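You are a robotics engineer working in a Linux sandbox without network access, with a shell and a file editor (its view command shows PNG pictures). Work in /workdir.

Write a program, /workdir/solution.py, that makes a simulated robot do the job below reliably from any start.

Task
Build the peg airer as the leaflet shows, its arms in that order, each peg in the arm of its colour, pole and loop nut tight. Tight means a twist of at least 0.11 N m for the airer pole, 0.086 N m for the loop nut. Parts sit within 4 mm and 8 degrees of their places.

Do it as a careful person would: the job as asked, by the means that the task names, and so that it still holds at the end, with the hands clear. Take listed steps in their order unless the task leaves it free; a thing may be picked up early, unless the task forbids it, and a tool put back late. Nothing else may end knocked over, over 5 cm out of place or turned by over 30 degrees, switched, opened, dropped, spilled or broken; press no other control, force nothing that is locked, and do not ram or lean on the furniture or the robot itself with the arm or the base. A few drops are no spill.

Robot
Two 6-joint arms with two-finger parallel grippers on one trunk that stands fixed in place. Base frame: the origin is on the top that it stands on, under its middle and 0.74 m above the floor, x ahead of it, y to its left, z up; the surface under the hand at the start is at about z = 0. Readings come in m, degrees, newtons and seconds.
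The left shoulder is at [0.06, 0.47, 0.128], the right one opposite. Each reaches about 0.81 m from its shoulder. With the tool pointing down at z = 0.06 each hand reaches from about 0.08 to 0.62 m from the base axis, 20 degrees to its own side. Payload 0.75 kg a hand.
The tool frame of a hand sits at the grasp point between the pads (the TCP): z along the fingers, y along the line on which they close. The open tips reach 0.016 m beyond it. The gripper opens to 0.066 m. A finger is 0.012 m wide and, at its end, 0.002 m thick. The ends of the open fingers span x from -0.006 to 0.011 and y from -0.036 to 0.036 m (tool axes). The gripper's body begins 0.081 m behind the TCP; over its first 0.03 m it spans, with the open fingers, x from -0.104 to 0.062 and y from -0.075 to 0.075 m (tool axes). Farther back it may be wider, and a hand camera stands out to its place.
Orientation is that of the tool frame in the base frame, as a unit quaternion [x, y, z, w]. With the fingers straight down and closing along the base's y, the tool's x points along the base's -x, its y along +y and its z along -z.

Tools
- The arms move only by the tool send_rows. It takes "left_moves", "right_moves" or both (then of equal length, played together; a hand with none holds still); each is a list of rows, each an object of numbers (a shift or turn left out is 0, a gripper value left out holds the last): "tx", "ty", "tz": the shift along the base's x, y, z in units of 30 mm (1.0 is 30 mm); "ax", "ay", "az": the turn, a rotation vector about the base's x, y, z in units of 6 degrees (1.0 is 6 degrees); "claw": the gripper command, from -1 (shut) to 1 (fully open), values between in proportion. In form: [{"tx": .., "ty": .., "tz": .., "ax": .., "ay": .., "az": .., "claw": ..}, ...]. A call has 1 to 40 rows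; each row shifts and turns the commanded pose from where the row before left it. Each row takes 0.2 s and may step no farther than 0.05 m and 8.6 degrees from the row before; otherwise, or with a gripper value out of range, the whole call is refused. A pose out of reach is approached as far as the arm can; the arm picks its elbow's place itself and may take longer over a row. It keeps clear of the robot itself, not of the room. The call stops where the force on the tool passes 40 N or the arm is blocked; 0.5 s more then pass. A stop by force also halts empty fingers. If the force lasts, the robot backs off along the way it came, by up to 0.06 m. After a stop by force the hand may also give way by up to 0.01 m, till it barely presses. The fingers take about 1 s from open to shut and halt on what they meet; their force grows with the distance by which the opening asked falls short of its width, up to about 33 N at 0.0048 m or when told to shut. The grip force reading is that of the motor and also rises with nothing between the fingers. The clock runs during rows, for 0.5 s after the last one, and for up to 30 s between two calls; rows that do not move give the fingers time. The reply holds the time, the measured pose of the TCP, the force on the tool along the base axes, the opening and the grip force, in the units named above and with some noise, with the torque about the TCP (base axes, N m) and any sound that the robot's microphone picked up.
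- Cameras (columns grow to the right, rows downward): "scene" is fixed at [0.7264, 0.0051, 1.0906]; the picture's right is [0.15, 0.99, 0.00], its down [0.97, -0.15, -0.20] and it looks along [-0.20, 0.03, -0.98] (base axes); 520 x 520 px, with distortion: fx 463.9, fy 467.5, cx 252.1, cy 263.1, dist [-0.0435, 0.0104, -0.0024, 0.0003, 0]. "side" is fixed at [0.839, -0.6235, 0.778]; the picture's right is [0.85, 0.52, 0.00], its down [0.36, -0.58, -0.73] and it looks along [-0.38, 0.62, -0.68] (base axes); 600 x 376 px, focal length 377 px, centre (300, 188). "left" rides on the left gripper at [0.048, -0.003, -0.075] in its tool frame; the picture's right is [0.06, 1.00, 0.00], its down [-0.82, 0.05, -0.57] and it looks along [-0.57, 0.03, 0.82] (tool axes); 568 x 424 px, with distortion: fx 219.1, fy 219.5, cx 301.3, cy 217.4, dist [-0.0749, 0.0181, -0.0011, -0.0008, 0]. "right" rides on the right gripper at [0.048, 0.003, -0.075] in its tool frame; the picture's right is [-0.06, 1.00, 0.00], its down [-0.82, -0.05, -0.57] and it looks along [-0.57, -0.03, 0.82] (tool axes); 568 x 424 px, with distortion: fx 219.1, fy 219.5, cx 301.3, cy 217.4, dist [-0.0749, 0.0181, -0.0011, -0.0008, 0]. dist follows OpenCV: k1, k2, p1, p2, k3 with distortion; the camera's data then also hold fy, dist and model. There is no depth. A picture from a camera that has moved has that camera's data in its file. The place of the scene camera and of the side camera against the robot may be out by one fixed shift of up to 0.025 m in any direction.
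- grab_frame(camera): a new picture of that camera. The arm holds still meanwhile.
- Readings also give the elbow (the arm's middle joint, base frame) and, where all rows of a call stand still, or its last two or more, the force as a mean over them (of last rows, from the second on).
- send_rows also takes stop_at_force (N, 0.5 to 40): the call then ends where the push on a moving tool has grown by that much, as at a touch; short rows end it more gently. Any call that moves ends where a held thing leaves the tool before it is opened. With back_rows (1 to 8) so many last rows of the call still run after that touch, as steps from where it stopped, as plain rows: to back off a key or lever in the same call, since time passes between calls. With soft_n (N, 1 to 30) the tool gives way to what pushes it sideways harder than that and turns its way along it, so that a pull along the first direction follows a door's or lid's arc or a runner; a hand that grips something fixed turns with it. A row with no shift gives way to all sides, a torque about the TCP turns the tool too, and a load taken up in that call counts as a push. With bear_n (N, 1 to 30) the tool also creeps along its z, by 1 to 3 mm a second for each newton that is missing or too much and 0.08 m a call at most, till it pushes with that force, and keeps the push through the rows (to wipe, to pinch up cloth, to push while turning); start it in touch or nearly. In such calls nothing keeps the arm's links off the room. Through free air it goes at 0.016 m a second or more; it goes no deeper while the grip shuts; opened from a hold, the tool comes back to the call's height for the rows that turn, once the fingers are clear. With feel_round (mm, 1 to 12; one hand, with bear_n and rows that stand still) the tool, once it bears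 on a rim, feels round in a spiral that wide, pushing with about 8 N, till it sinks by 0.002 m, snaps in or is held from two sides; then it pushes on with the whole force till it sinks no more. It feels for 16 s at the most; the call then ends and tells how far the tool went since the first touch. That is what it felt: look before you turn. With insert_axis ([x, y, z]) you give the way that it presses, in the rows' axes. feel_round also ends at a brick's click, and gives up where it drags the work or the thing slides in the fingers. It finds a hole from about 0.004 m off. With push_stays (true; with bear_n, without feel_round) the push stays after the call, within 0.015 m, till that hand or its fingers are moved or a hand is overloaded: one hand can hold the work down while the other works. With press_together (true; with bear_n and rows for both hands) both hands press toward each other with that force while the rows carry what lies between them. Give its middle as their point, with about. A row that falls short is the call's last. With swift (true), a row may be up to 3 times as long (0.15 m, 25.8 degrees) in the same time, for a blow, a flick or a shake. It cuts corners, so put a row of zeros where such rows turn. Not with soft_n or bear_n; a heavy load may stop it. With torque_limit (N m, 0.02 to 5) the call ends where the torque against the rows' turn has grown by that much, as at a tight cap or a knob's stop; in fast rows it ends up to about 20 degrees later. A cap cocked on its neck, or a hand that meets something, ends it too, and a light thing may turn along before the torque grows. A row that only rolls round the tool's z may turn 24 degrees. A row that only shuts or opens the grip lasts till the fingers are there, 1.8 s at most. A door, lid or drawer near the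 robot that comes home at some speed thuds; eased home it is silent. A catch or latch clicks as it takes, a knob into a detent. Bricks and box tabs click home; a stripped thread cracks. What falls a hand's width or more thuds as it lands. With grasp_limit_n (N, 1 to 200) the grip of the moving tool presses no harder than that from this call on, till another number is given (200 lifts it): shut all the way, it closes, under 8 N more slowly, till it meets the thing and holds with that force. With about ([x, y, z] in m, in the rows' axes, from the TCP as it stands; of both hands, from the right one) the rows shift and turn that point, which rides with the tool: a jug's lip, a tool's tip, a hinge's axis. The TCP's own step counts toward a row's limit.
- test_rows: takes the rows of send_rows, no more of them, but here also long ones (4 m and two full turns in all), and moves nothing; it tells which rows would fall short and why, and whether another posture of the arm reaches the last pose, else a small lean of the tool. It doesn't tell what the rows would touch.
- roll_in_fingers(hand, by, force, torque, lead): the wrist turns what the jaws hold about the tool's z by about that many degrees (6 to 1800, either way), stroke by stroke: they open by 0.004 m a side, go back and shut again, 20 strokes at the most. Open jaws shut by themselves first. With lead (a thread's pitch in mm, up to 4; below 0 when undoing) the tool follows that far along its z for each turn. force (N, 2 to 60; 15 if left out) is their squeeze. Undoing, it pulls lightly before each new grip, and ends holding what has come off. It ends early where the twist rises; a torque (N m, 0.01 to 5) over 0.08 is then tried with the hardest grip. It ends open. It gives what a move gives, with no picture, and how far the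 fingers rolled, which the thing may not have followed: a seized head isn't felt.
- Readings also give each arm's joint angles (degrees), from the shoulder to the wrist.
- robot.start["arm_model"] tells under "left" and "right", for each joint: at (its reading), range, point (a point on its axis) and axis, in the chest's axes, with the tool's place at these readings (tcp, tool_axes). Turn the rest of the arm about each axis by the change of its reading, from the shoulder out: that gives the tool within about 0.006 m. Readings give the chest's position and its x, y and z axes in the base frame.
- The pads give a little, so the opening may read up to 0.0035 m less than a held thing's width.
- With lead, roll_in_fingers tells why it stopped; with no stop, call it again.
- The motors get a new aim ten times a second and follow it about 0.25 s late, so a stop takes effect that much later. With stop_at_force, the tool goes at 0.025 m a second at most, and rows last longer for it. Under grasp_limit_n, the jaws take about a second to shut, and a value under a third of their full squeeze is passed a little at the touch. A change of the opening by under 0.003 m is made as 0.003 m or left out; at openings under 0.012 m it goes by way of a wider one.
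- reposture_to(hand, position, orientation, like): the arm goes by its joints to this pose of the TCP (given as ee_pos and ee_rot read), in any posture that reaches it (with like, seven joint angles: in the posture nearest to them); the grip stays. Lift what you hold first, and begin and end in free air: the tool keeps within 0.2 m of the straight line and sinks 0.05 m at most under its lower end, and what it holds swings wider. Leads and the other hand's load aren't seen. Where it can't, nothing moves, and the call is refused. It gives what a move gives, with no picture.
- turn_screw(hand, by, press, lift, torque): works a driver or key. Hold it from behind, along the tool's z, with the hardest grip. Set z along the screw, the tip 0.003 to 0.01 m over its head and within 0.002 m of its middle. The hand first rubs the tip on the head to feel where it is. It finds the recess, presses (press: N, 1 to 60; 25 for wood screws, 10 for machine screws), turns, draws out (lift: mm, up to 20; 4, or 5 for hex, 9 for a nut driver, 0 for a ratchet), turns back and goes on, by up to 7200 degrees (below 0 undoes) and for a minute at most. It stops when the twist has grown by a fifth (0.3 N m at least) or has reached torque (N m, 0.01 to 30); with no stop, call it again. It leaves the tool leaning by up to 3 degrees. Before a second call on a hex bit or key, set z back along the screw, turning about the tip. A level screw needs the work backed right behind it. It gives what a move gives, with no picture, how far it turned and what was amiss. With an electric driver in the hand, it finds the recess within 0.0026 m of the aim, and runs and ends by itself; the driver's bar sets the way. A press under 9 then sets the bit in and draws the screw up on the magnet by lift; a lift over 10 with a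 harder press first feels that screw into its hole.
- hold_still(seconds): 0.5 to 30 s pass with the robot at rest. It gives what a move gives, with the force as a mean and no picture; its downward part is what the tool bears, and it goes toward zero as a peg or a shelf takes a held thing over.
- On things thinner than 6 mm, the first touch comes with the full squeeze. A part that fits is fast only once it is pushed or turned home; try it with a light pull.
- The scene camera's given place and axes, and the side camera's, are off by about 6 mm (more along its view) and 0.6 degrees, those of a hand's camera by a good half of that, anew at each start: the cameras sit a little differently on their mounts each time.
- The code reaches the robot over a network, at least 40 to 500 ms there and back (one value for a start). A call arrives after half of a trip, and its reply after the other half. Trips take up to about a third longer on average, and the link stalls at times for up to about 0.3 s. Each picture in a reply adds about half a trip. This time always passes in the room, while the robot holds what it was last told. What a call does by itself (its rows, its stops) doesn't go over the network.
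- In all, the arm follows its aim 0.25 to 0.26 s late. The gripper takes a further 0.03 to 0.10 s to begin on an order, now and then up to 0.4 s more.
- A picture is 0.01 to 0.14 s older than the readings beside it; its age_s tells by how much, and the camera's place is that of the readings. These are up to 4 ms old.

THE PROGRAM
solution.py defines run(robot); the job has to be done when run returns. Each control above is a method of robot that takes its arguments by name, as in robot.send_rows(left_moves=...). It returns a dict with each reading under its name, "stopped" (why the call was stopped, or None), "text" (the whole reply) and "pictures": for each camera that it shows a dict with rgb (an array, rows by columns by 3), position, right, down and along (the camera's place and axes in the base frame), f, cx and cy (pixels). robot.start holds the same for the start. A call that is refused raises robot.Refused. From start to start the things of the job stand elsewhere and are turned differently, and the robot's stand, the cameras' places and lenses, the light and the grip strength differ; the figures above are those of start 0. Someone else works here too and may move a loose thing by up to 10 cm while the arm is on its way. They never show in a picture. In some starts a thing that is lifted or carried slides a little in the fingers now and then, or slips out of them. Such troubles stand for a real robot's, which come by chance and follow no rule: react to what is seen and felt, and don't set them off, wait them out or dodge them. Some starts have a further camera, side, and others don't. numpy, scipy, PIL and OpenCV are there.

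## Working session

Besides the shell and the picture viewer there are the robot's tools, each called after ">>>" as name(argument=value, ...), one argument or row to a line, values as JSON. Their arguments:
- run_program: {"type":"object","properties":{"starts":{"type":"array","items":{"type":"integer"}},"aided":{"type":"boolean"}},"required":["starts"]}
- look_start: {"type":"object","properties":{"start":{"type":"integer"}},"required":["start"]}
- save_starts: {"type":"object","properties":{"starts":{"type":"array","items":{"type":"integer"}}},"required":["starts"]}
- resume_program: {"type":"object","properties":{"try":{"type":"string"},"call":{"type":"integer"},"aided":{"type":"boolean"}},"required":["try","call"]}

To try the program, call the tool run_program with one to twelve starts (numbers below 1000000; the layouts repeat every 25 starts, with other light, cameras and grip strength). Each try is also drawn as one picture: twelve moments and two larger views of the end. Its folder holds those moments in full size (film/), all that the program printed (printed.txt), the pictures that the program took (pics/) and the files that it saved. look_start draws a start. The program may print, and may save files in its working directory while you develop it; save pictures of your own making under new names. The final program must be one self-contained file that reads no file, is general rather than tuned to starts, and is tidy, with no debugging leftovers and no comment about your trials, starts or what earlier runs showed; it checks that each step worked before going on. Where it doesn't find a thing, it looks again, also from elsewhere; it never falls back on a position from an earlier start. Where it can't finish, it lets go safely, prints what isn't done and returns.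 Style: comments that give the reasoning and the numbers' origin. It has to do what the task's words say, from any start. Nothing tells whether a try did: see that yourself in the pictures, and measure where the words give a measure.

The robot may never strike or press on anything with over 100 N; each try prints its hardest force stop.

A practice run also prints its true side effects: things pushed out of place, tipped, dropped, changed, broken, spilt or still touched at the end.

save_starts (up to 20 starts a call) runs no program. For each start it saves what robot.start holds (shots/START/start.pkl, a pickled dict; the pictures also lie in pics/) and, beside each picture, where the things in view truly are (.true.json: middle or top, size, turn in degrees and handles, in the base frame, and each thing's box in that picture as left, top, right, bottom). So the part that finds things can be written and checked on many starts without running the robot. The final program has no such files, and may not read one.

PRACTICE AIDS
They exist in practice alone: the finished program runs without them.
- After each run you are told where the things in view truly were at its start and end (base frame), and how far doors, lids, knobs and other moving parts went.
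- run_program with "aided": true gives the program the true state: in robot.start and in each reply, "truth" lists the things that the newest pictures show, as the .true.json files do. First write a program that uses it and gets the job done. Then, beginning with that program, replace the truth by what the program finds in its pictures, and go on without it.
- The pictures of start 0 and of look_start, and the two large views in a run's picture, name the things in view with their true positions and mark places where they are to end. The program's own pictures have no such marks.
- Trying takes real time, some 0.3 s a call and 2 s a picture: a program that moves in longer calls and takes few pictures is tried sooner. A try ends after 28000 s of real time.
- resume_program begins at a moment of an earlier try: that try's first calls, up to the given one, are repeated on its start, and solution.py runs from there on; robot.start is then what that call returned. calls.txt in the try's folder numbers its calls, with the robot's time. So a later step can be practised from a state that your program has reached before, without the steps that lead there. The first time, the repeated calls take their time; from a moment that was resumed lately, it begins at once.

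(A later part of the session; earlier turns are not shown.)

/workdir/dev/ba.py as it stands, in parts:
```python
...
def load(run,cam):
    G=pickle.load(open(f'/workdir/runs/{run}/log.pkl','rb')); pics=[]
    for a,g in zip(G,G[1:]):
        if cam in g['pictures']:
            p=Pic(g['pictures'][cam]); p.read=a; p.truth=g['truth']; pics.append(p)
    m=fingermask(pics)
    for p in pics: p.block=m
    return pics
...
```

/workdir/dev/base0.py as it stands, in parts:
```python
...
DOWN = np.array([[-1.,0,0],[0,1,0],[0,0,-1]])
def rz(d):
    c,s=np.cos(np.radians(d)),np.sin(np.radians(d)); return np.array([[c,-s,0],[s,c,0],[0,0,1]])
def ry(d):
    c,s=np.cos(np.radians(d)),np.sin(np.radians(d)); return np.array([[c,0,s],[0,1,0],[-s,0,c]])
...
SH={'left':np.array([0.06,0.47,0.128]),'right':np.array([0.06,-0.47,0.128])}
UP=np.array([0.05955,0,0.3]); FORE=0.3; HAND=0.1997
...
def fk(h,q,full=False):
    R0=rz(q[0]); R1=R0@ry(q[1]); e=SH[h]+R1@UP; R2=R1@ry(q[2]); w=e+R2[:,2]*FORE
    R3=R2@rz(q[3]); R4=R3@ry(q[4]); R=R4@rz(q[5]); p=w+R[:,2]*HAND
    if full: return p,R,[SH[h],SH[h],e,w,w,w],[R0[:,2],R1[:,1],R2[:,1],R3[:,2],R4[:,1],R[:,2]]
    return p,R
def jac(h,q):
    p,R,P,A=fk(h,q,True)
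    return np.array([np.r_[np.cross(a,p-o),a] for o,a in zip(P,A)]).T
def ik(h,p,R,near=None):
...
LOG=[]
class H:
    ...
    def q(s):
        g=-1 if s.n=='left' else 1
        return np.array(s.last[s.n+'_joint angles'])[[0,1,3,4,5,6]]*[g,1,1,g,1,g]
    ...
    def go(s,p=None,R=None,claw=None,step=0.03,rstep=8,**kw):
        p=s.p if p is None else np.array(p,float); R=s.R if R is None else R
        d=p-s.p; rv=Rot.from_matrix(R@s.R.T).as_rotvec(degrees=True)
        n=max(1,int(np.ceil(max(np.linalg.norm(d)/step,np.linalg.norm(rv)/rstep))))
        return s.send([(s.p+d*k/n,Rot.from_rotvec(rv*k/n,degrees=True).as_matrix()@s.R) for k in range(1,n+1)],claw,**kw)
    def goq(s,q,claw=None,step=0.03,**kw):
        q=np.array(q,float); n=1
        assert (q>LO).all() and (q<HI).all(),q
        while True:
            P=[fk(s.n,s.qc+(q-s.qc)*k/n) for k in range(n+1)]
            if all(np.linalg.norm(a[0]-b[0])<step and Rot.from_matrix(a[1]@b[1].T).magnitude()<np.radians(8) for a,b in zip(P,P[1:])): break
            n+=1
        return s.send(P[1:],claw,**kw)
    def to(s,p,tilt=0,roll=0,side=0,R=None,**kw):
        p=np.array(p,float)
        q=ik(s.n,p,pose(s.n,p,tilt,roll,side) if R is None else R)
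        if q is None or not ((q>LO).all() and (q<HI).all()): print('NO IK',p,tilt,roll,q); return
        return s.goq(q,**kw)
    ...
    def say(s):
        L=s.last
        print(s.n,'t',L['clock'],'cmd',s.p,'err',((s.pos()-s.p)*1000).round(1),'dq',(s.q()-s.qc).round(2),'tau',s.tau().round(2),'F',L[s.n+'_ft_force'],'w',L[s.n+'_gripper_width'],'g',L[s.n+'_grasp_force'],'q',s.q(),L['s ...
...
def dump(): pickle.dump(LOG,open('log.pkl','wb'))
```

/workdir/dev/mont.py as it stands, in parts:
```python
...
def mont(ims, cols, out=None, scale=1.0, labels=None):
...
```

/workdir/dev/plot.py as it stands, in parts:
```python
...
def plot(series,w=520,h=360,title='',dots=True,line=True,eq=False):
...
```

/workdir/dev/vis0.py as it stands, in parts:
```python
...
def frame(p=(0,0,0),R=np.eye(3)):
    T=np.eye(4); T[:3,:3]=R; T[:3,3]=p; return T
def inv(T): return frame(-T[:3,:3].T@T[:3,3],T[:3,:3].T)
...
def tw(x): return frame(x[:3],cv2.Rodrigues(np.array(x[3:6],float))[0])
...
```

```bash
cd /workdir/dev; cat > em.py <<'E'
from vis0 import *; from plot import *; from mont import *
from scipy.optimize import least_squares
D=pickle.load(open('poses.pkl','rb'))
def qof(r,h):
    g=-1 if h=='left' else 1
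    return np.array(r[h+'_joint angles'])[[0,1,3,4,5,6]]*[g,1,1,g,1,g]
def lg(T): return np.r_[T[:3,3],Rot.from_matrix(T[:3,:3]).as_rotvec()]
def grav(h,q):
    p,R,P,A=fk(h,q,True); w=P[3]
    ms=[(0.8,(P[1]+P[2])/2,1),(0.75,(P[2]+w)/2,2),(0.75,w+R@[-0.01,0,0.09],5)]
    return np.array([sum(A[j]@np.cross(c-P[j],[0,0,-9.8*m]) for m,c,l in ms if l>=j) for j in range(6)])
if __name__=='__main__':
  ims=[]
  for run in ('006_start0','006_start25','006_start50'):
    for h in ('left','right'):
        S=[d for d in D if d['key'][:2]==(run,h)]
        Ms=[inv(frame(d['read'][h+'_ee_pos'],Rot.from_quat(d['read'][h+'_ee_rot']).as_matrix()))@d['T0'] for d in S]
        M=frame(np.mean([m[:3,3] for m in Ms],0),Rot.from_matrix([m[:3,:3] for m in Ms]).mean().as_matrix())
        if run=='006_start0': print(M)
        print('mount',lg(M))
        for d in S:
            Tt=d['T0']@inv(M); d['q']=ik(h,Tt[:3,3],Tt[:3,:3],qof(d['read'],h)); d['g']=grav(h,d['q'])
            C=np.linalg.inv(d['H'])*1.0**2+np.diag([3e-4]*3+[2e-3]*3)**2; d['L']=np.linalg.cholesky(np.linalg.inv(C)).T
        def err(x,d,mode):
            dq=x[6:12].copy()
            if mode>0: dq+=x[12:18]*d['g']
            if mode>1: dq+=x[18:24]*np.tanh(d['g']/0.02)
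            return lg(inv(d['T'])@frame(*fk(h,d['q']+dq))@M@tw(x[:6]*np.r_[[1e-3]*3,[np.pi/180]*3]))
        for mode in (0,1,2):
            r=least_squares(lambda x:np.r_[np.concatenate([d['L']@err(x,d,mode) for d in S]),x[:3]/4,x[3:6]/.5,x[6:12]/3,x[12:18]/10,x[18:]/2],np.zeros(24),loss='soft_l1')
            E=np.array([err(r.x,d,mode) for d in S])*np.r_[[1e3]*3,[180/np.pi]*3]
            print(run,h,mode,'cost',round(r.cost/len(S),2),'mad',np.median(abs(E),0).round(2),'\n    mount',r.x[:6].round(2),'off',r.x[6:12].round(2),'comp',r.x[12:18].round(2),'play',r.x[18:].round(2))
        Mt=M@tw(r.x[:6]*np.r_[[1e-3]*3,[np.pi/180]*3]); dq=[]
        for d in S:
            Tt=d['T']@inv(Mt); dq.append(ik(h,Tt[:3,3],Tt[:3,:3],d['q'])-d['q'])
        dq=np.array(dq); G=np.array([d['g'] for d in S])
        if run!='006_start50':
            for j in range(6): ims.append(plot([(G[:,j] if j else [d['q'][0] for d in S],dq[:,j])],330,300,f'{run} {h} {j}',line=False))
  mont(ims,6,'../v/a.png')
E
time python3 em.py
```

```text
[[ 0.0603 -0.8165 -0.5742  0.0478]
 [ 0.9982  0.0493  0.0347 -0.0047]
 [-0.     -0.5753  0.818  -0.0739]
 [ 0.      0.      0.      1.    ]]
mount [ 0.0478 -0.0047 -0.0739 -0.4905 -0.4616  1.4591]
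006_start0 left 0 cost 7.3 mad [1.62 1.18 0.79 0.16 0.22 0.12] 
    mount [-0.47  2.43 -2.55 -0.09  0.08  0.06] off [-0.91 -0.11  0.45  1.59 -1.28 -0.04] comp [0. 0. 0. 0. 0. 0.] play [0. 0. 0. 0. 0. 0.]
006_start0 left 1 cost 6.03 mad [1.18 0.78 0.75 0.18 0.2  0.15] 
    mount [-0.42  1.68 -1.31 -0.07  0.08  0.06] off [-0.92 -0.9   0.42  1.58 -1.04 -0.02] comp [ 0.    0.1  -0.01  0.54 -0.09  3.51] play [0. 0. 0. 0. 0. 0.]
006_start0 left 2 cost 6.01 mad [1.25 0.8  0.73 0.2  0.2  0.16] 
    mount [-0.39  1.73 -1.37 -0.06  0.09  0.07] off [-0.92 -0.61  0.34  1.57 -1.06 -0.02] comp [-0.    0.1  -0.03  0.13 -0.21 -0.8 ] play [ 0.   -0.27  0.15  0.09  0.03  0.11]
[[-0.0591 -0.8168 -0.5739  0.0475]
 [ 0.9983 -0.0483 -0.034   0.003 ]
 [ 0.     -0.5749  0.8182 -0.0745]
 [ 0.      0.      0.      1.    ]]
mount [ 0.0475  0.003  -0.0745 -0.469  -0.4977  1.5737]
006_start0 right 0 cost 2.14 mad [0.49 0.73 0.31 0.19 0.1  0.09] 
    mount [ 3.28  1.   -4.97  0.01  0.27  0.23] off [ 1.79 -0.14  0.2  -4.36 -0.58  5.01] comp [0. 0. 0. 0. 0. 0.] play [0. 0. 0. 0. 0. 0.]
006_start0 right 1 cost 1.97 mad [0.47 0.59 0.29 0.18 0.09 0.09] 
    mount [ 3.3   0.87 -4.71 -0.    0.27  0.24] off [ 1.79 -0.38  0.24 -4.36 -0.57  5.  ] comp [-0.    0.04 -0.01  0.23  0.02  0.63] play [0. 0. 0. 0. 0. 0.]
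006_start0 right 2 cost 1.96 mad [0.5  0.56 0.32 0.18 0.1  0.08] 
    mount [ 3.3   0.87 -4.71 -0.    0.27  0.24] off [ 1.79 -0.26  0.14 -4.35 -0.57  5.  ] comp [-0.    0.04  0.    0.34  0.18 -0.96] play [ 0.   -0.12  0.06 -0.02 -0.03  0.04]
mount [ 0.0478 -0.0047 -0.0739 -0.4899 -0.4616  1.461 ]
006_start25 left 0 cost 7.57 mad [1.57 1.12 0.97 0.2  0.18 0.12] 
    mount [ 1.91 -3.88 -3.84  0.    0.24  0.11] off [-0.9  -0.15  0.45  1.5  -1.27 -0.43] comp [0. 0. 0. 0. 0. 0.] play [0. 0. 0. 0. 0. 0.]
006_start25 left 1 cost 6.24 mad [1.39 0.88 0.83 0.23 0.2  0.13] 
    mount [ 1.97 -4.85 -2.47  0.01  0.23  0.1 ] off [-0.93 -1.02  0.35  1.49 -1.03 -0.42] comp [0.   0.11 0.01 0.51 0.06 2.86] play [0. 0. 0. 0. 0. 0.]
006_start25 left 2 cost 6.23 mad [1.38 0.87 0.83 0.23 0.19 0.13] 
    mount [ 1.97 -4.84 -2.5   0.02  0.23  0.11] off [-0.93 -0.71  0.25  1.48 -1.04 -0.43] comp [-0.    0.11  0.01  0.28  0.04 -0.51] play [-0.   -0.31  0.11  0.05  0.    0.08]
mount [ 0.0476  0.003  -0.0745 -0.469  -0.4982  1.5757]
006_start25 right 0 cost 2.07 mad [0.47 0.73 0.27 0.18 0.08 0.07] 
    mount [-2.41  0.42 -0.22 -0.08  0.01  0.13] off [ 1.86 -0.05  0.11 -4.52 -0.49  4.9 ] comp [0. 0. 0. 0. 0. 0.] play [0. 0. 0. 0. 0. 0.]
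006_start25 right 1 cost 1.98 mad [0.45 0.67 0.27 0.18 0.09 0.08] 
    mount [-2.38  0.35 -0.06 -0.08  0.01  0.13] off [ 1.86 -0.2   0.22 -4.51 -0.48  4.9 ] comp [ 0.    0.02 -0.03  0.13  0.03  2.14] play [0. 0. 0. 0. 0. 0.]
006_start25 right 2 cost 1.98 mad [0.47 0.69 0.26 0.17 0.09 0.08] 
    mount [-2.39  0.34 -0.05 -0.08  0.01  0.13] off [ 1.86 -0.14  0.12 -4.51 -0.48  4.9 ] comp [-0.    0.02 -0.02  0.11  0.19  3.2 ] play [ 0.   -0.06  0.05  0.01 -0.03 -0.03]
mount [ 0.0478 -0.0047 -0.0739 -0.4899 -0.4617  1.46  ]
006_start50 left 0 cost 7.99 mad [1.55 1.27 0.99 0.2  0.23 0.11] 
    mount [-0.97  4.68 -4.78  0.19  0.02  0.02] off [-0.88 -0.18  0.5   1.49 -1.3  -0.31] comp [0. 0. 0. 0. 0. 0.] play [0. 0. 0. 0. 0. 0.]
006_start50 left 1 cost 6.66 mad [1.35 0.98 0.89 0.2  0.24 0.12] 
    mount [-0.9   3.78 -3.39  0.21  0.02  0.02] off [-0.91 -1.    0.39  1.48 -1.02 -0.3 ] comp [-0.    0.11  0.    0.57 -0.01  2.61] play [0. 0. 0. 0. 0. 0.]
006_start50 left 2 cost 6.65 mad [1.32 1.   0.88 0.19 0.2  0.13] 
    mount [-0.89  3.79 -3.44  0.22  0.03  0.02] off [-0.91 -0.7   0.27  1.47 -1.03 -0.3 ] comp [ 0.    0.11  0.    0.23 -0.04 -0.44] play [-0.   -0.31  0.12  0.07 -0.    0.06]
mount [ 0.0475  0.003  -0.0745 -0.4692 -0.4982  1.5748]
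006_start50 right 0 cost 2.32 mad [0.54 0.97 0.34 0.19 0.12 0.12] 
    mount [-1.27 -0.29 -6.59  0.27 -0.11  0.03] off [ 1.81 -0.06  0.14 -4.47 -0.52  4.99] comp [0. 0. 0. 0. 0. 0.] play [0. 0. 0. 0. 0. 0.]
006_start50 right 1 cost 2.21 mad [0.63 0.97 0.26 0.2  0.13 0.13] 
    mount [-1.24 -0.47 -6.21  0.27 -0.11  0.03] off [ 1.81 -0.28  0.06 -4.46 -0.5   4.99] comp [0.   0.03 0.02 0.25 0.15 1.5 ] play [0. 0. 0. 0. 0. 0.]
006_start50 right 2 cost 2.19 mad [0.63 0.95 0.27 0.21 0.13 0.11] 
    mount [-1.25 -0.49 -6.17  0.26 -0.11  0.03] off [ 1.81 -0.2  -0.02 -4.45 -0.51  4.99] comp [0.   0.03 0.06 0.35 0.44 4.4 ] play [ 0.   -0.09 -0.01 -0.02 -0.05 -0.1 ]
real	0m33.192s
user	0m33.236s
sys	0m0.092s
```

View /workdir/v/a.png

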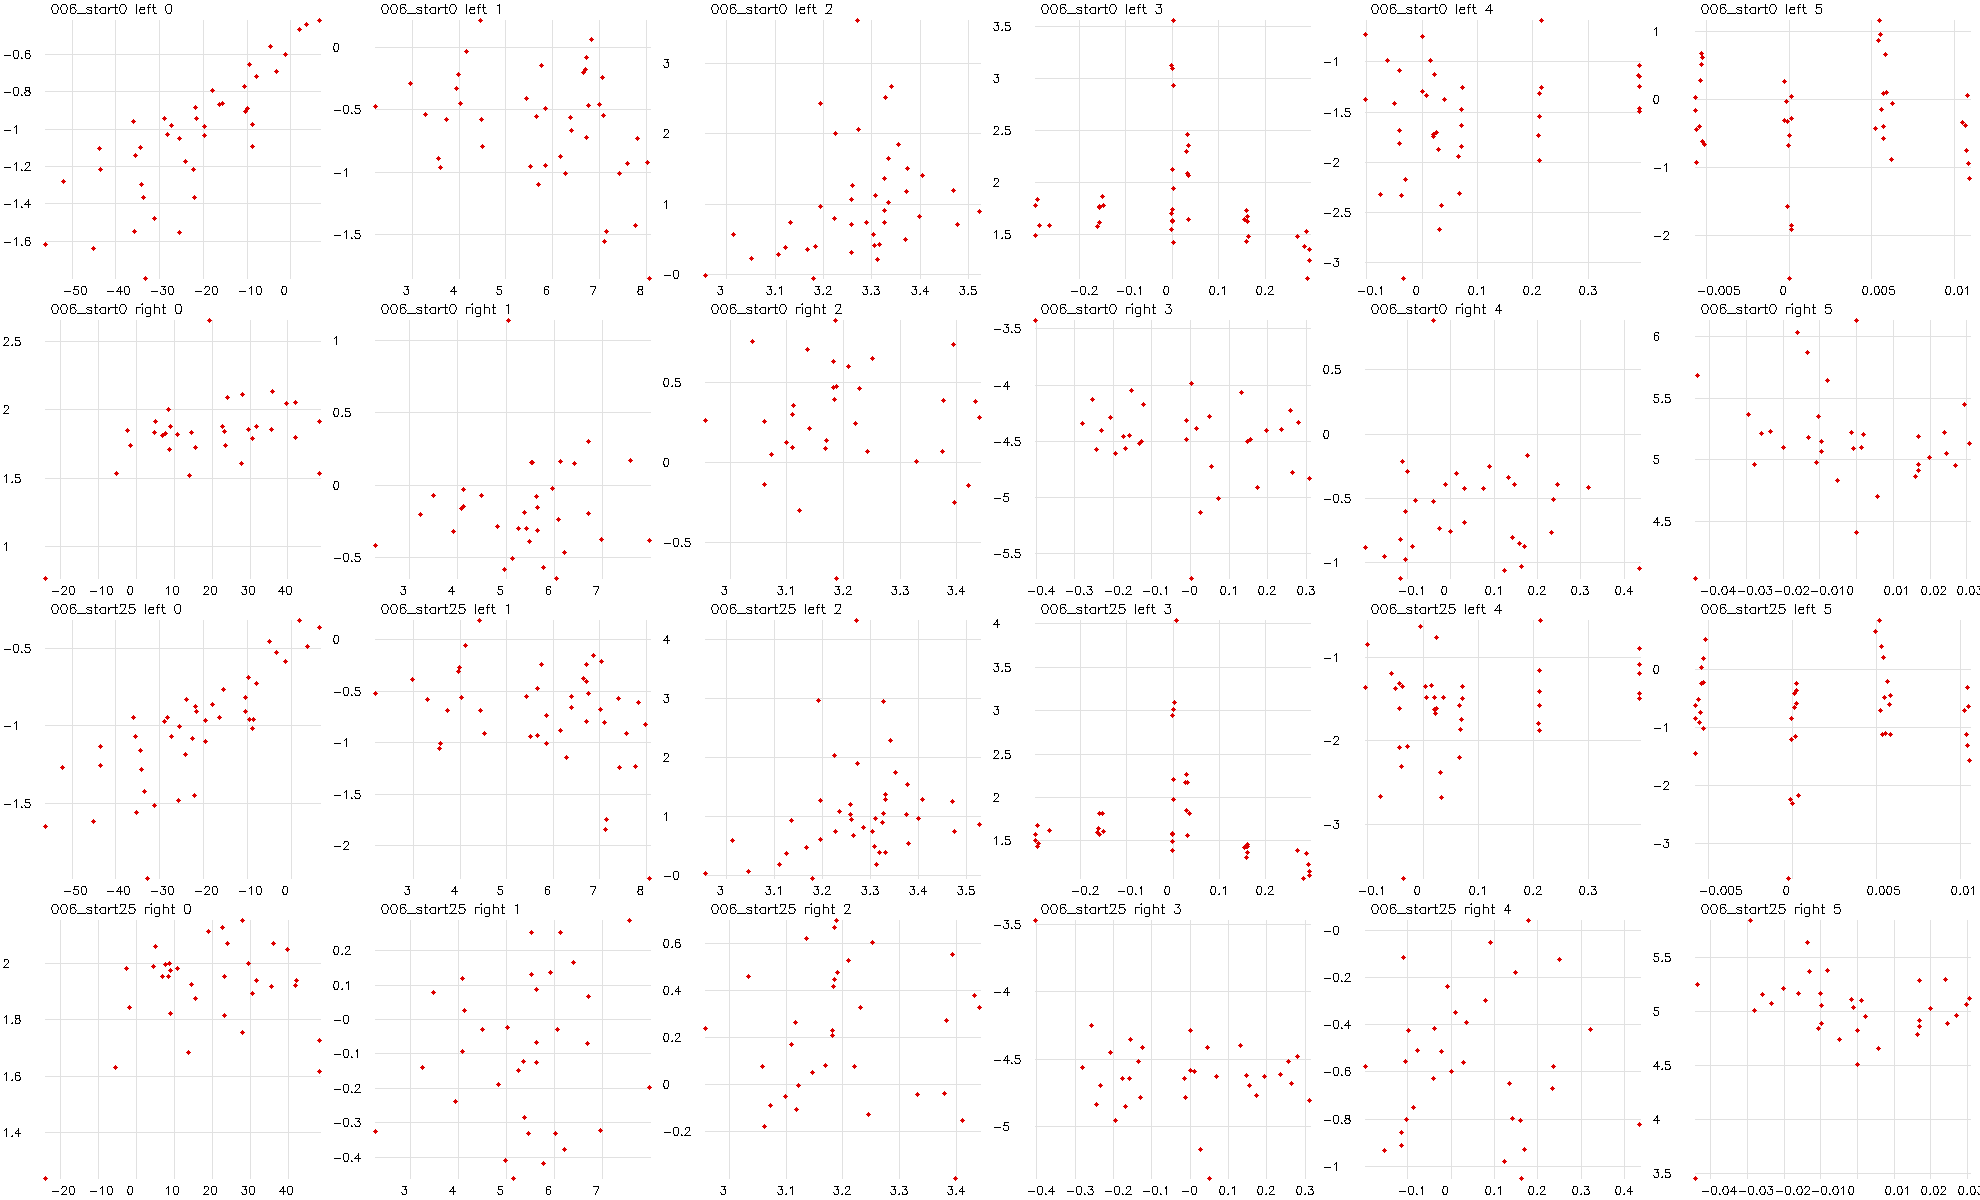

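```bash
cd /workdir/dev; cat > em2.py <<'E'
from em import *
import itertools
U=np.r_[[1e-3]*3,[np.pi/180]*3]
def fkx(h,q,L):
    R0=rz(q[0]); R1=R0@ry(q[1]); e=SH[h]+R1@(UP*(1+L[0]/300)); R2=R1@ry(q[2]); w=e+R2[:,2]*(FORE+L[1]/1e3)
    R=R2@rz(q[3])@ry(q[4])@rz(q[5]); return frame(w+R[:,2]*HAND,R)
groups=dict(mount=np.r_[4,4,4,.5,.5,.5],off=np.full(6,3.),shift=np.full(3,10.),btilt=np.full(2,1.),comp=np.r_[.5,.5,.5,3,3,3],gain=np.full(6,2.),link=np.full(2,3.),lash=np.full(6,1.))
for run in ('006_start0','006_start25'):
    for h in ('left','right'):
        S=[d for d in D if d['key'][:2]==(run,h)]
        G=pickle.load(open(f'/workdir/runs/{run}/log.pkl','rb')); G=[g for g in G if g['tag']=='move' and g['hand']==h]; sg=np.zeros(6); dirs={}
        for a,b in zip(G,G[1:]):
            d=qof(b,h)-qof(a,h); sg=np.clip(sg+d/0.3,-1,1); dirs[b['clock']]=sg
        Ms=[inv(frame(d['read'][h+'_ee_pos'],Rot.from_quat(d['read'][h+'_ee_rot']).as_matrix()))@d['T0'] for d in S]
        M=frame(np.mean([m[:3,3] for m in Ms],0),Rot.from_matrix([m[:3,:3] for m in Ms]).mean().as_matrix())
        for d in S:
            Tt=d['T0']@inv(M); d['q']=ik(h,Tt[:3,3],Tt[:3,:3],qof(d['read'],h)); d['g']=grav(h,d['q']); d['s']=dirs[d['read']['clock']]
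            C=np.linalg.inv(d['H'])*1.0**2+np.diag([3e-4]*3+[2e-3]*3)**2; d['L']=np.linalg.cholesky(np.linalg.inv(C)).T
        for use in (['shift'],['shift','btilt'],['shift','comp'],['shift','gain'],['shift','link'],['shift','lash'],['gain','link','comp']):
            use=['mount','off']+use; sig=np.concatenate([groups[u] for u in use])
            def unpack(x):
                P={k:0*v for k,v in groups.items()}; i=0
                for u in use: P[u]=x[i:i+len(groups[u])]; i+=len(groups[u])
                return P
            def err(P,d):
                T=fkx(h,d['q']+P['off']+P['comp']*d['g']+P['gain']*d['q']/100+P['lash']*d['s'],P['link'])
                return lg(inv(d['T'])@frame(SH[h])@tw(np.r_[P['shift'],P['btilt'],0]*U)@frame(-SH[h])@T@M@tw(P['mount']*U))
            def res(x):
                P=unpack(x); return np.r_[np.concatenate([d['L']@err(P,d) for d in S]),x/sig]
            r=least_squares(res,0*sig,loss='soft_l1',ftol=1e-4); P=unpack(r.x)
            E=np.array([err(P,d) for d in S])/U
            print(run,h,'cost',round(r.cost/len(S),2),'mad',np.median(abs(E),0).round(2),*[f'{u} {P[u].round(2)}' for u in use])
E
time python3 em2.py
```

```text
006_start0 left cost 1.86 mad [0.39 0.41 0.35 0.14 0.11 0.05] mount [-0.11  1.76 -1.39 -0.11  0.1   0.09] off [-0.31  0.51 -0.62  1.47 -1.12  0.56] shift [-6.82 -2.26  0.31]
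006_start0 left cost 0.84 mad [0.38 0.29 0.22 0.07 0.07 0.04] mount [-0.1   1.87 -1.36 -0.08  0.08  0.08] off [-0.33  0.88 -0.68  1.27 -1.1   0.58] shift [-6.86 -1.55  0.01] btilt [ 0.17 -0.47]
006_start0 left cost 1.53 mad [0.36 0.39 0.28 0.12 0.1  0.06] mount [-0.08  2.26 -2.1  -0.09  0.11  0.1 ] off [-0.29  0.59  0.9   1.49 -1.    0.58] shift [-7.29 -2.3  -1.  ] comp [-0.    0.   -0.53 -0.51  0.17  1.21]
006_start0 left cost 1.43 mad [0.26 0.26 0.29 0.12 0.11 0.06] mount [-0.16  1.76 -1.02 -0.11  0.11  0.1 ] off [-0.32  0.74 -1.61  1.47 -1.33  0.54] shift [-8.06 -1.59  0.76] gain [-0.    0.38  0.69  0.33  0.45  0.02]
006_start0 left cost 1.54 mad [0.33 0.34 0.34 0.15 0.12 0.06] mount [-0.18  1.33 -0.45 -0.1   0.11  0.1 ] off [-0.34  0.47 -0.59  1.46 -1.09  0.54] shift [-8.4  -1.29  0.57] link [0.93 1.51]
006_start0 left cost 1.75 mad [0.43 0.35 0.34 0.13 0.12 0.06] mount [-0.12  1.78 -1.43 -0.12  0.1   0.09] off [-0.31  0.5  -0.76  1.48 -0.98  0.56] shift [-6.92 -2.29  0.13] lash [-0.    0.02  0.11  0.01  0.1   0.  ]
006_start0 left cost 3.68 mad [0.65 0.59 0.49 0.17 0.23 0.18] mount [-0.55  2.17 -1.47 -0.09  0.09  0.08] off [-0.57 -0.76 -1.59  1.51 -1.36  0.03] gain [1.35 0.41 1.45 0.39 1.1  0.1 ] link [-3.78 -2.65] comp [-0.    0.17 -0.19 -0.04  0.99  0.02]
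006_start0 right cost 1.33 mad [0.43 0.47 0.28 0.12 0.09 0.06] mount [ 3.    0.86 -4.92 -0.03  0.27  0.23] off [ 1.35  0.01 -0.04 -4.36 -0.57  4.58] shift [-2.26  2.83 -0.11]
006_start0 right cost 1.06 mad [0.37 0.27 0.23 0.07 0.08 0.04] mount [ 3.03  0.86 -4.91 -0.03  0.29  0.25] off [ 1.43  0.17 -0.05 -4.28 -0.58  4.66] shift [-2.08  2.07 -0.33] btilt [-0.11 -0.23]
006_start0 right cost 1.27 mad [0.38 0.37 0.27 0.1  0.09 0.06] mount [ 3.03  1.   -5.1  -0.02  0.27  0.23] off [ 1.37 -0.25 -0.06 -4.36 -0.54  4.6 ] shift [-1.78  2.86 -0.71] comp [ 0.    0.03  0.03 -0.01  0.03  0.24]
006_start0 right cost 1.22 mad [0.4  0.34 0.27 0.08 0.09 0.06] mount [ 3.    0.95 -5.04 -0.02  0.27  0.23] off [ 1.31 -0.26  0.3  -4.35 -0.4   4.57] shift [-1.31  3.21 -1.07] gain [ 0.18  0.19 -0.16  0.01 -0.18  0.03]
006_start0 right cost 1.31 mad [0.39 0.41 0.28 0.12 0.08 0.06] mount [ 3.03  1.   -5.18 -0.03  0.27  0.23] off [ 1.36  0.03 -0.08 -4.36 -0.55  4.59] shift [-1.85  2.93 -0.38] link [-0.2  -0.42]
006_start0 right cost 1.3 mad [0.42 0.37 0.25 0.12 0.08 0.06] mount [ 3.02  0.86 -4.96 -0.03  0.26  0.23] off [ 1.36  0.02 -0.06 -4.36 -0.57  4.59] shift [-2.3   2.76 -0.18] lash [-0.01  0.   -0.02  0.   -0.03  0.  ]
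006_start0 right cost 1.9 mad [0.45 0.64 0.3  0.15 0.1  0.08] mount [ 3.31  1.19 -5.26  0.02  0.27  0.23] off [ 1.79 -0.15 -0.62 -4.36 -0.31  5.  ] gain [-0.01  0.43  0.15  0.15 -0.24  0.02] link [-0.87 -0.18] comp [ 0.    0.    0.16  0.19 -0.48  0.15]
006_start25 left cost 1.91 mad [0.41 0.33 0.44 0.1  0.1  0.06] mount [ 2.2  -4.54 -2.78 -0.02  0.27  0.14] off [-0.31  0.46 -0.63  1.37 -1.12  0.16] shift [-6.93 -2.2  -0.05]
006_start25 left cost 0.88 mad [0.27 0.25 0.31 0.06 0.08 0.05] mount [ 2.19 -4.37 -2.86  0.02  0.25  0.13] off [-0.31  0.85 -0.7   1.15 -1.09  0.19] shift [-6.92 -1.61 -0.45] btilt [ 0.15 -0.49]
006_start25 left cost 1.56 mad [0.39 0.32 0.38 0.1  0.09 0.05] mount [ 2.22 -4.04 -3.57 -0.    0.28  0.15] off [-0.29  0.58  0.85  1.39 -1.01  0.18] shift [-7.46 -2.23 -1.3 ] comp [ 0.   -0.   -0.52 -0.56  0.18  0.46]
006_start25 left cost 1.51 mad [0.35 0.33 0.37 0.11 0.1  0.05] mount [ 2.18 -4.5  -2.62 -0.03  0.28  0.15] off [-0.3   0.7  -1.54  1.37 -1.28  0.16] shift [-8.15 -1.7   0.32] gain [ 0.    0.32  0.6   0.39  0.38 -0.  ]
006_start25 left cost 1.62 mad [0.3  0.26 0.4  0.11 0.11 0.06] mount [ 2.18 -4.92 -2.05 -0.02  0.27  0.15] off [-0.33  0.44 -0.62  1.36 -1.09  0.14] shift [-8.47 -1.35  0.36] link [0.72 1.5 ]
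006_start25 left cost 1.76 mad [0.45 0.28 0.38 0.1  0.1  0.06] mount [ 2.17 -4.45 -2.9  -0.02  0.26  0.14] off [-0.31  0.36 -0.79  1.38 -0.98  0.15] shift [-6.99 -2.23 -0.32] lash [-0.    0.11  0.12  0.02  0.1   0.01]
006_start25 left cost 3.89 mad [0.73 0.69 0.47 0.15 0.21 0.18] mount [ 1.84 -4.15 -2.88 -0.03  0.26  0.12] off [-0.58 -0.6  -1.69  1.42 -1.31 -0.35] gain [1.31 0.94 1.41 0.82 1.01 0.06] link [-4.05 -2.53] comp [-0.    0.12 -0.14  0.35  1.04  0.16]
006_start25 right cost 1.44 mad [0.55 0.38 0.17 0.11 0.11 0.09] mount [-2.72  0.37 -0.29 -0.11  0.01  0.13] off [ 1.43 -0.01  0.01 -4.51 -0.49  4.5 ] shift [-1.63  2.92 -0.41]
006_start25 right cost 0.94 mad [0.46 0.42 0.26 0.06 0.09 0.04] mount [-2.69  0.28 -0.19 -0.13  0.04  0.15] off [ 1.51 -0.1   0.02 -4.38 -0.5   4.58] shift [-1.37  2.14 -0.42] btilt [-0.28 -0.04]
006_start25 right cost 1.36 mad [0.53 0.4  0.25 0.1  0.1  0.07] mount [-2.67  0.52 -0.47 -0.1   0.01  0.13] off [ 1.46 -0.33  0.27 -4.51 -0.45  4.52] shift [-0.98  2.98 -1.08] comp [-0.    0.03 -0.05  0.06  0.01  1.63]
006_start25 right cost 1.34 mad [0.52 0.4  0.19 0.1  0.1  0.08] mount [-2.67  0.5  -0.53 -0.1   0.01  0.13] off [ 1.45 -0.17  0.33 -4.51 -0.36  4.51] shift [-0.97  3.07 -1.08] gain [ 0.02  0.08 -0.21 -0.02 -0.15  0.02]
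006_start25 right cost 1.37 mad [0.51 0.42 0.16 0.11 0.11 0.08] mount [-2.65  0.62 -0.81 -0.11  0.01  0.13] off [ 1.45  0.04 -0.07 -4.52 -0.47  4.52] shift [-0.91  3.05 -0.38] link [-0.82 -0.63]
006_start25 right cost 1.4 mad [0.53 0.37 0.18 0.11 0.1  0.09] mount [-2.67  0.36 -0.33 -0.11  0.01  0.13] off [ 1.45  0.02 -0.03 -4.51 -0.49  4.52] shift [-1.72  2.75 -0.34] lash [-0.02 -0.   -0.   -0.   -0.01  0.02]
006_start25 right cost 1.87 mad [0.56 0.73 0.23 0.17 0.09 0.08] mount [-2.38  0.83 -0.96 -0.05  0.02  0.14] off [ 1.91  0.19  0.01 -4.53 -0.38  4.9 ] gain [-0.25  0.58 -0.11 -0.02 -0.14  0.01] link [-0.95  0.2 ] comp [-0.   -0.05  0.05  0.02 -0.18  1.88]
real	0m49.700s
user	0m49.698s
sys	0m0.172s
```

```bash
cd /workdir; cat dev/base0.py > solution.py; cat >> solution.py <<'E'
def run(robot):
    L=H(robot,'left'); R=H(robot,'right')
    for h,p in ((L,[0.36,0.40,0.25]),(R,[0.36,-0.40,0.25])):
        h.last=robot.reposture_to(hand=h.n,position=p,orientation=[0,1,0,0]); h.p=np.array(p); h.R=DOWN.copy(); h.qc=ik(h.n,h.p,h.R); h.say()
    R.to([0.42,-0.13,0.16]); R.go(hold=5)
    for j,n,st in ((0,20,.05),(1,40,.1),(2,30,.06),(3,25,.06),(4,30,.06),(5,20,.1)):
        for sg in (1,-1):
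            for k in range(n):
                q=R.qc.copy(); q[j]+=sg*st
                R.goq(q,v=False); LOG[-1]['tag']='sweep%d'%j
    for j in range(3):
        for sg in (-1,1):
            for k in range(25):
                R.go(R.p+np.eye(3)[j]*sg*0.0005,v=False); LOG[-1]['tag']='cart%d'%j
    for k in range(10): R.go(v=False); LOG[-1]['tag']='still'
    dump()
E
```

```text
(no output)
```

>>> run_program(
  starts=[0,1],
  aided=true,
)

```text
start 0: the program ran to its end; ended at 435 s after 494 calls; force stops 0; side effects: none; picture: runs/007_start0/film.png
truly, at the start (base frame, m): airer foot middle [0.453, -0.029, 0.016], turned 98.0 degrees; airer hub middle [0.498, 0.26, 0.023], turned 90.0 degrees; red airer arm middle [0.566, -0.303, 0.022], turned 106.0 degrees; red swivel peg middle [0.361, 0.416, 0.038], turned 125.0 degrees; yellow airer arm middle [0.436, -0.341, 0.022], turned 106.0 degrees; yellow swivel peg middle [0.47, 0.176, 0.038], turned -161.0 degrees; green airer arm middle [0.522, -0.316, 0.022], turned 106.0 degrees; green swivel peg middle [0.352, 0.276, 0.038], turned -100.0 degrees; blue airer arm middle [0.393, -0.353, 0.022], turned 106.0 degrees; blue swivel peg middle [0.374, 0.186, 0.038], turned 95.0 degrees; pink airer arm middle [0.479, -0.328, 0.022], turned 106.0 degrees; pink swivel peg middle [0.651, 0.227, 0.038], turned 109.0 degrees; clamp disc middle [0.58, 0.26, 0.01], turned 90.0 degrees; airer pole middle [0.495, 0.39, 0.08], turned 90.0 degrees; loop nut middle [0.58, 0.38, 0.029], turned 90.0 degrees; airer leaflet middle [0.175, 0.01, 0.133], turned 84.0 degrees
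truly, at the end (base frame, m): airer foot middle [0.453, -0.029, 0.016], turned 98.0 degrees; airer hub middle [0.498, 0.26, 0.023], turned 90.0 degrees; red airer arm middle [0.566, -0.303, 0.022], turned 106.0 degrees; red swivel peg middle [0.361, 0.416, 0.038], turned 125.0 degrees; yellow airer arm middle [0.436, -0.341, 0.022], turned 106.0 degrees; yellow swivel peg middle [0.47, 0.176, 0.038], turned -161.0 degrees; green airer arm middle [0.522, -0.316, 0.022], turned 106.0 degrees; green swivel peg middle [0.352, 0.276, 0.038], turned -100.0 degrees; blue airer arm middle [0.393, -0.353, 0.022], turned 106.0 degrees; blue swivel peg middle [0.374, 0.186, 0.038], turned 95.0 degrees; pink airer arm middle [0.479, -0.328, 0.022], turned 106.0 degrees; pink swivel peg middle [0.651, 0.227, 0.038], turned 109.0 degrees; clamp disc middle [0.58, 0.26, 0.01], turned 90.0 degrees; airer pole middle [0.495, 0.39, 0.08], turned 90.0 degrees; loop nut middle [0.58, 0.38, 0.029], turned 90.0 degrees; airer arm tray middle [0.492, -0.328, 0.012], turned 106.0 degrees
left t 1.6 cmd [0.36 0.4  0.25] err [ 3.1 -1.8 -8.4] dq [-0.17  1.74 -0.19 -0.    0.15 -0.17] tau [-0.1   0.03 -3.18 -0.   -1.86 -0.03] F [10.4, -2.9, 4.7] w 0.0659 g 0.0 q [-13.3  -7.9  96.4  -0.   93.2 -13.3] None {}
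right t 3.4 cmd [ 0.36 -0.4   0.25] err [ 2.9  2.6 -7.8] dq [ 0.27  1.74 -0.29  0.2   0.25  0.17] tau [ 0.23 -0.25 -3.65  0.22 -1.89  0.03] F [11.0, 3.5, 6.2] w 0.0659 g 0.1 q [13.4 -7.9 96.3  0.2 93.3 13.3] None {}
right t 6.4 cmd [ 0.42 -0.13  0.16] err [-4.3 -5.1 -7.1] dq [-0.16 -0.53  2.21  0.2  -0.38  0.2 ] tau [-0.14  1.69  5.16 -0.02  3.86  0.02] F [-12.6, -12.2, -3.6] w 0.0659 g 0.0 q [43.2 27.9 64.5  0.2 88.9  0.2] None {}
right t 8.3 cmd [ 0.42 -0.13  0.16] err [-4.3 -4.4 -7.7] dq [-0.06 -0.33  2.11  0.2  -0.48  0.2 ] tau [-0.74  2.24  5.48 -0.2   3.84  0.05] F [-11.8, -13.1, -4.7] w 0.0659 g 0.1 q [43.3 28.1 64.4  0.2 88.8  0.2] None {}

start 1: the program ran to its end; ended at 458 s after 494 calls; force stops 0; side effects: none; picture: runs/007_start1/film.png
truly, at the start (base frame, m): airer foot middle [0.456, 0.003, 0.016], turned 65.0 degrees; airer hub middle [0.54, 0.257, 0.023], turned 95.0 degrees; red airer arm middle [0.567, -0.337, 0.022], turned 89.0 degrees; red swivel peg middle [0.322, 0.393, 0.038], turned -179.0 degrees; yellow airer arm middle [0.432, -0.335, 0.022], turned 89.0 degrees; yellow swivel peg middle [0.521, 0.186, 0.038], turned 119.0 degrees; green airer arm middle [0.522, -0.336, 0.022], turned 89.0 degrees; green swivel peg middle [0.584, 0.141, 0.038], turned -178.0 degrees; blue airer arm middle [0.387, -0.334, 0.022], turned 89.0 degrees; blue swivel peg middle [0.461, 0.142, 0.038], turned 73.0 degrees; pink airer arm middle [0.477, -0.335, 0.022], turned 89.0 degrees; pink swivel peg middle [0.408, 0.443, 0.038], turned -105.0 degrees; clamp disc middle [0.622, 0.265, 0.01], turned 95.0 degrees; airer pole middle [0.525, 0.386, 0.08], turned 95.0 degrees; loop nut middle [0.611, 0.384, 0.029], turned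 95.0 degrees; airer leaflet middle [0.222, 0.049, 0.133], turned 95.0 degrees
truly, at the end (base frame, m): airer foot middle [0.456, 0.003, 0.016], turned 65.0 degrees; airer hub middle [0.54, 0.257, 0.023], turned 95.0 degrees; red airer arm middle [0.567, -0.337, 0.022], turned 89.0 degrees; red swivel peg middle [0.322, 0.393, 0.038], turned -179.0 degrees; yellow airer arm middle [0.432, -0.335, 0.022], turned 89.0 degrees; yellow swivel peg middle [0.521, 0.186, 0.038], turned 119.0 degrees; green airer arm middle [0.522, -0.336, 0.022], turned 89.0 degrees; green swivel peg middle [0.584, 0.141, 0.038], turned -178.0 degrees; blue airer arm middle [0.387, -0.334, 0.022], turned 89.0 degrees; blue swivel peg middle [0.461, 0.142, 0.038], turned 73.0 degrees; pink airer arm middle [0.477, -0.335, 0.022], turned 89.0 degrees; pink swivel peg middle [0.408, 0.443, 0.038], turned -105.0 degrees; clamp disc middle [0.622, 0.265, 0.01], turned 95.0 degrees; airer pole middle [0.525, 0.386, 0.08], turned 95.0 degrees; loop nut middle [0.611, 0.384, 0.029], turned 95.0 degrees; airer arm tray middle [0.489, -0.339, 0.012], turned 89.0 degrees
left t 1.4 cmd [0.36 0.4  0.25] err [ 3.  -2.2 -7.9] dq [-0.27  1.84 -0.29  0.1   0.45 -0.37] tau [-0.21 -0.02 -3.84 -0.19 -2.2  -0.06] F [12.3, -3.8, 5.8] w 0.066 g 0.0 q [-13.4  -7.8  96.3   0.1  93.5 -13.5] None {}
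right t 3.2 cmd [ 0.36 -0.4   0.25] err [ 3.5  1.8 -8.4] dq [ 0.17  1.84 -0.29  0.    0.25  0.17] tau [ 0.2  -0.33 -3.85  0.15 -2.17  0.01] F [11.4, 3.4, 5.9] w 0.066 g 0.1 q [13.3 -7.8 96.3  0.  93.3 13.3] None {}
right t 6.3 cmd [ 0.42 -0.13  0.16] err [-1.2 -5.3 -6.2] dq [-0.36  0.07  1.11  0.1   0.22  0.1 ] tau [-0.23  1.95  5.04 -0.16  3.53  0.05] F [-12.1, -11.8, -4.5] w 0.066 g 0.1 q [43.  28.5 63.4  0.1 89.5  0.1] None {}
right t 8.2 cmd [ 0.42 -0.13  0.16] err [-1.2 -4.8 -6.6] dq [-0.36  0.17  1.01  0.1   0.22  0.1 ] tau [-0.3   1.4   4.58 -0.18  3.42  0.03] F [-11.5, -11.5, -3.3] w 0.066 g 0.0 q [43.  28.6 63.3  0.1 89.5  0.1] None {}
```

```bash
cd /workdir; cat >> dev/base0.py <<'E'
def qfine(r,h):
    g=-1 if h=='left' else 1
    q=np.array(r[h+'_joint angles'])[[0,1,3,4,5,6]]*[g,1,1,g,1,g]; p,R=fk(h,q); J=jac(h,q)*np.pi/180
    e=np.r_[np.array(r[h+'_ee_pos'])-p,Rot.from_matrix(Rot.from_quat(r[h+'_ee_rot']).as_matrix()@R.T).as_rotvec()]; W=np.r_[[1/1e-4]*3,[1/1e-3]*3]
    return q+np.linalg.lstsq(np.r_[J*W[:,None],np.eye(6)/0.03],np.r_[e*W,np.zeros(6)],rcond=None)[0]
E
python3 - <<'E'
import sys; sys.path.insert(0,'dev')
from base0 import *; from plot import *; from mont import *
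ims=[]
for s in (0,1):
  G=pickle.load(open(f'runs/007_start{s}/log.pkl','rb'))
  for j in range(6):
    S=[g for g in G if g['tag']=='sweep%d'%j]
    qc=np.array([g['qc'] for g in S]); q=np.array([qfine(g,'right') for g in S])
    ims.append(plot([(np.arange(len(q)),(q-qc[0])[:,k]) for k in range(6)]+[(np.arange(len(q)),(qc-qc[0])[:,j])],400,330,title='sweep %d: r g b orange magenta teal'%j))
  for j in ('cart0','cart1','cart2','still'):
    S=[g for g in G if g['tag']==j]
    pc=np.array([fk('right',g['qc'])[0] for g in S])*1e3; p=np.array([g['right_ee_pos'] for g in S])*1e3
    ims.append(plot([(np.arange(len(p)),(p-pc[0])[:,k]) for k in range(3)]+[(np.arange(len(p)),(pc-pc[0]).sum(1))],400,330,title=j))
mont(ims,5,'v/a.png')
E
```

```text
(no output)
```

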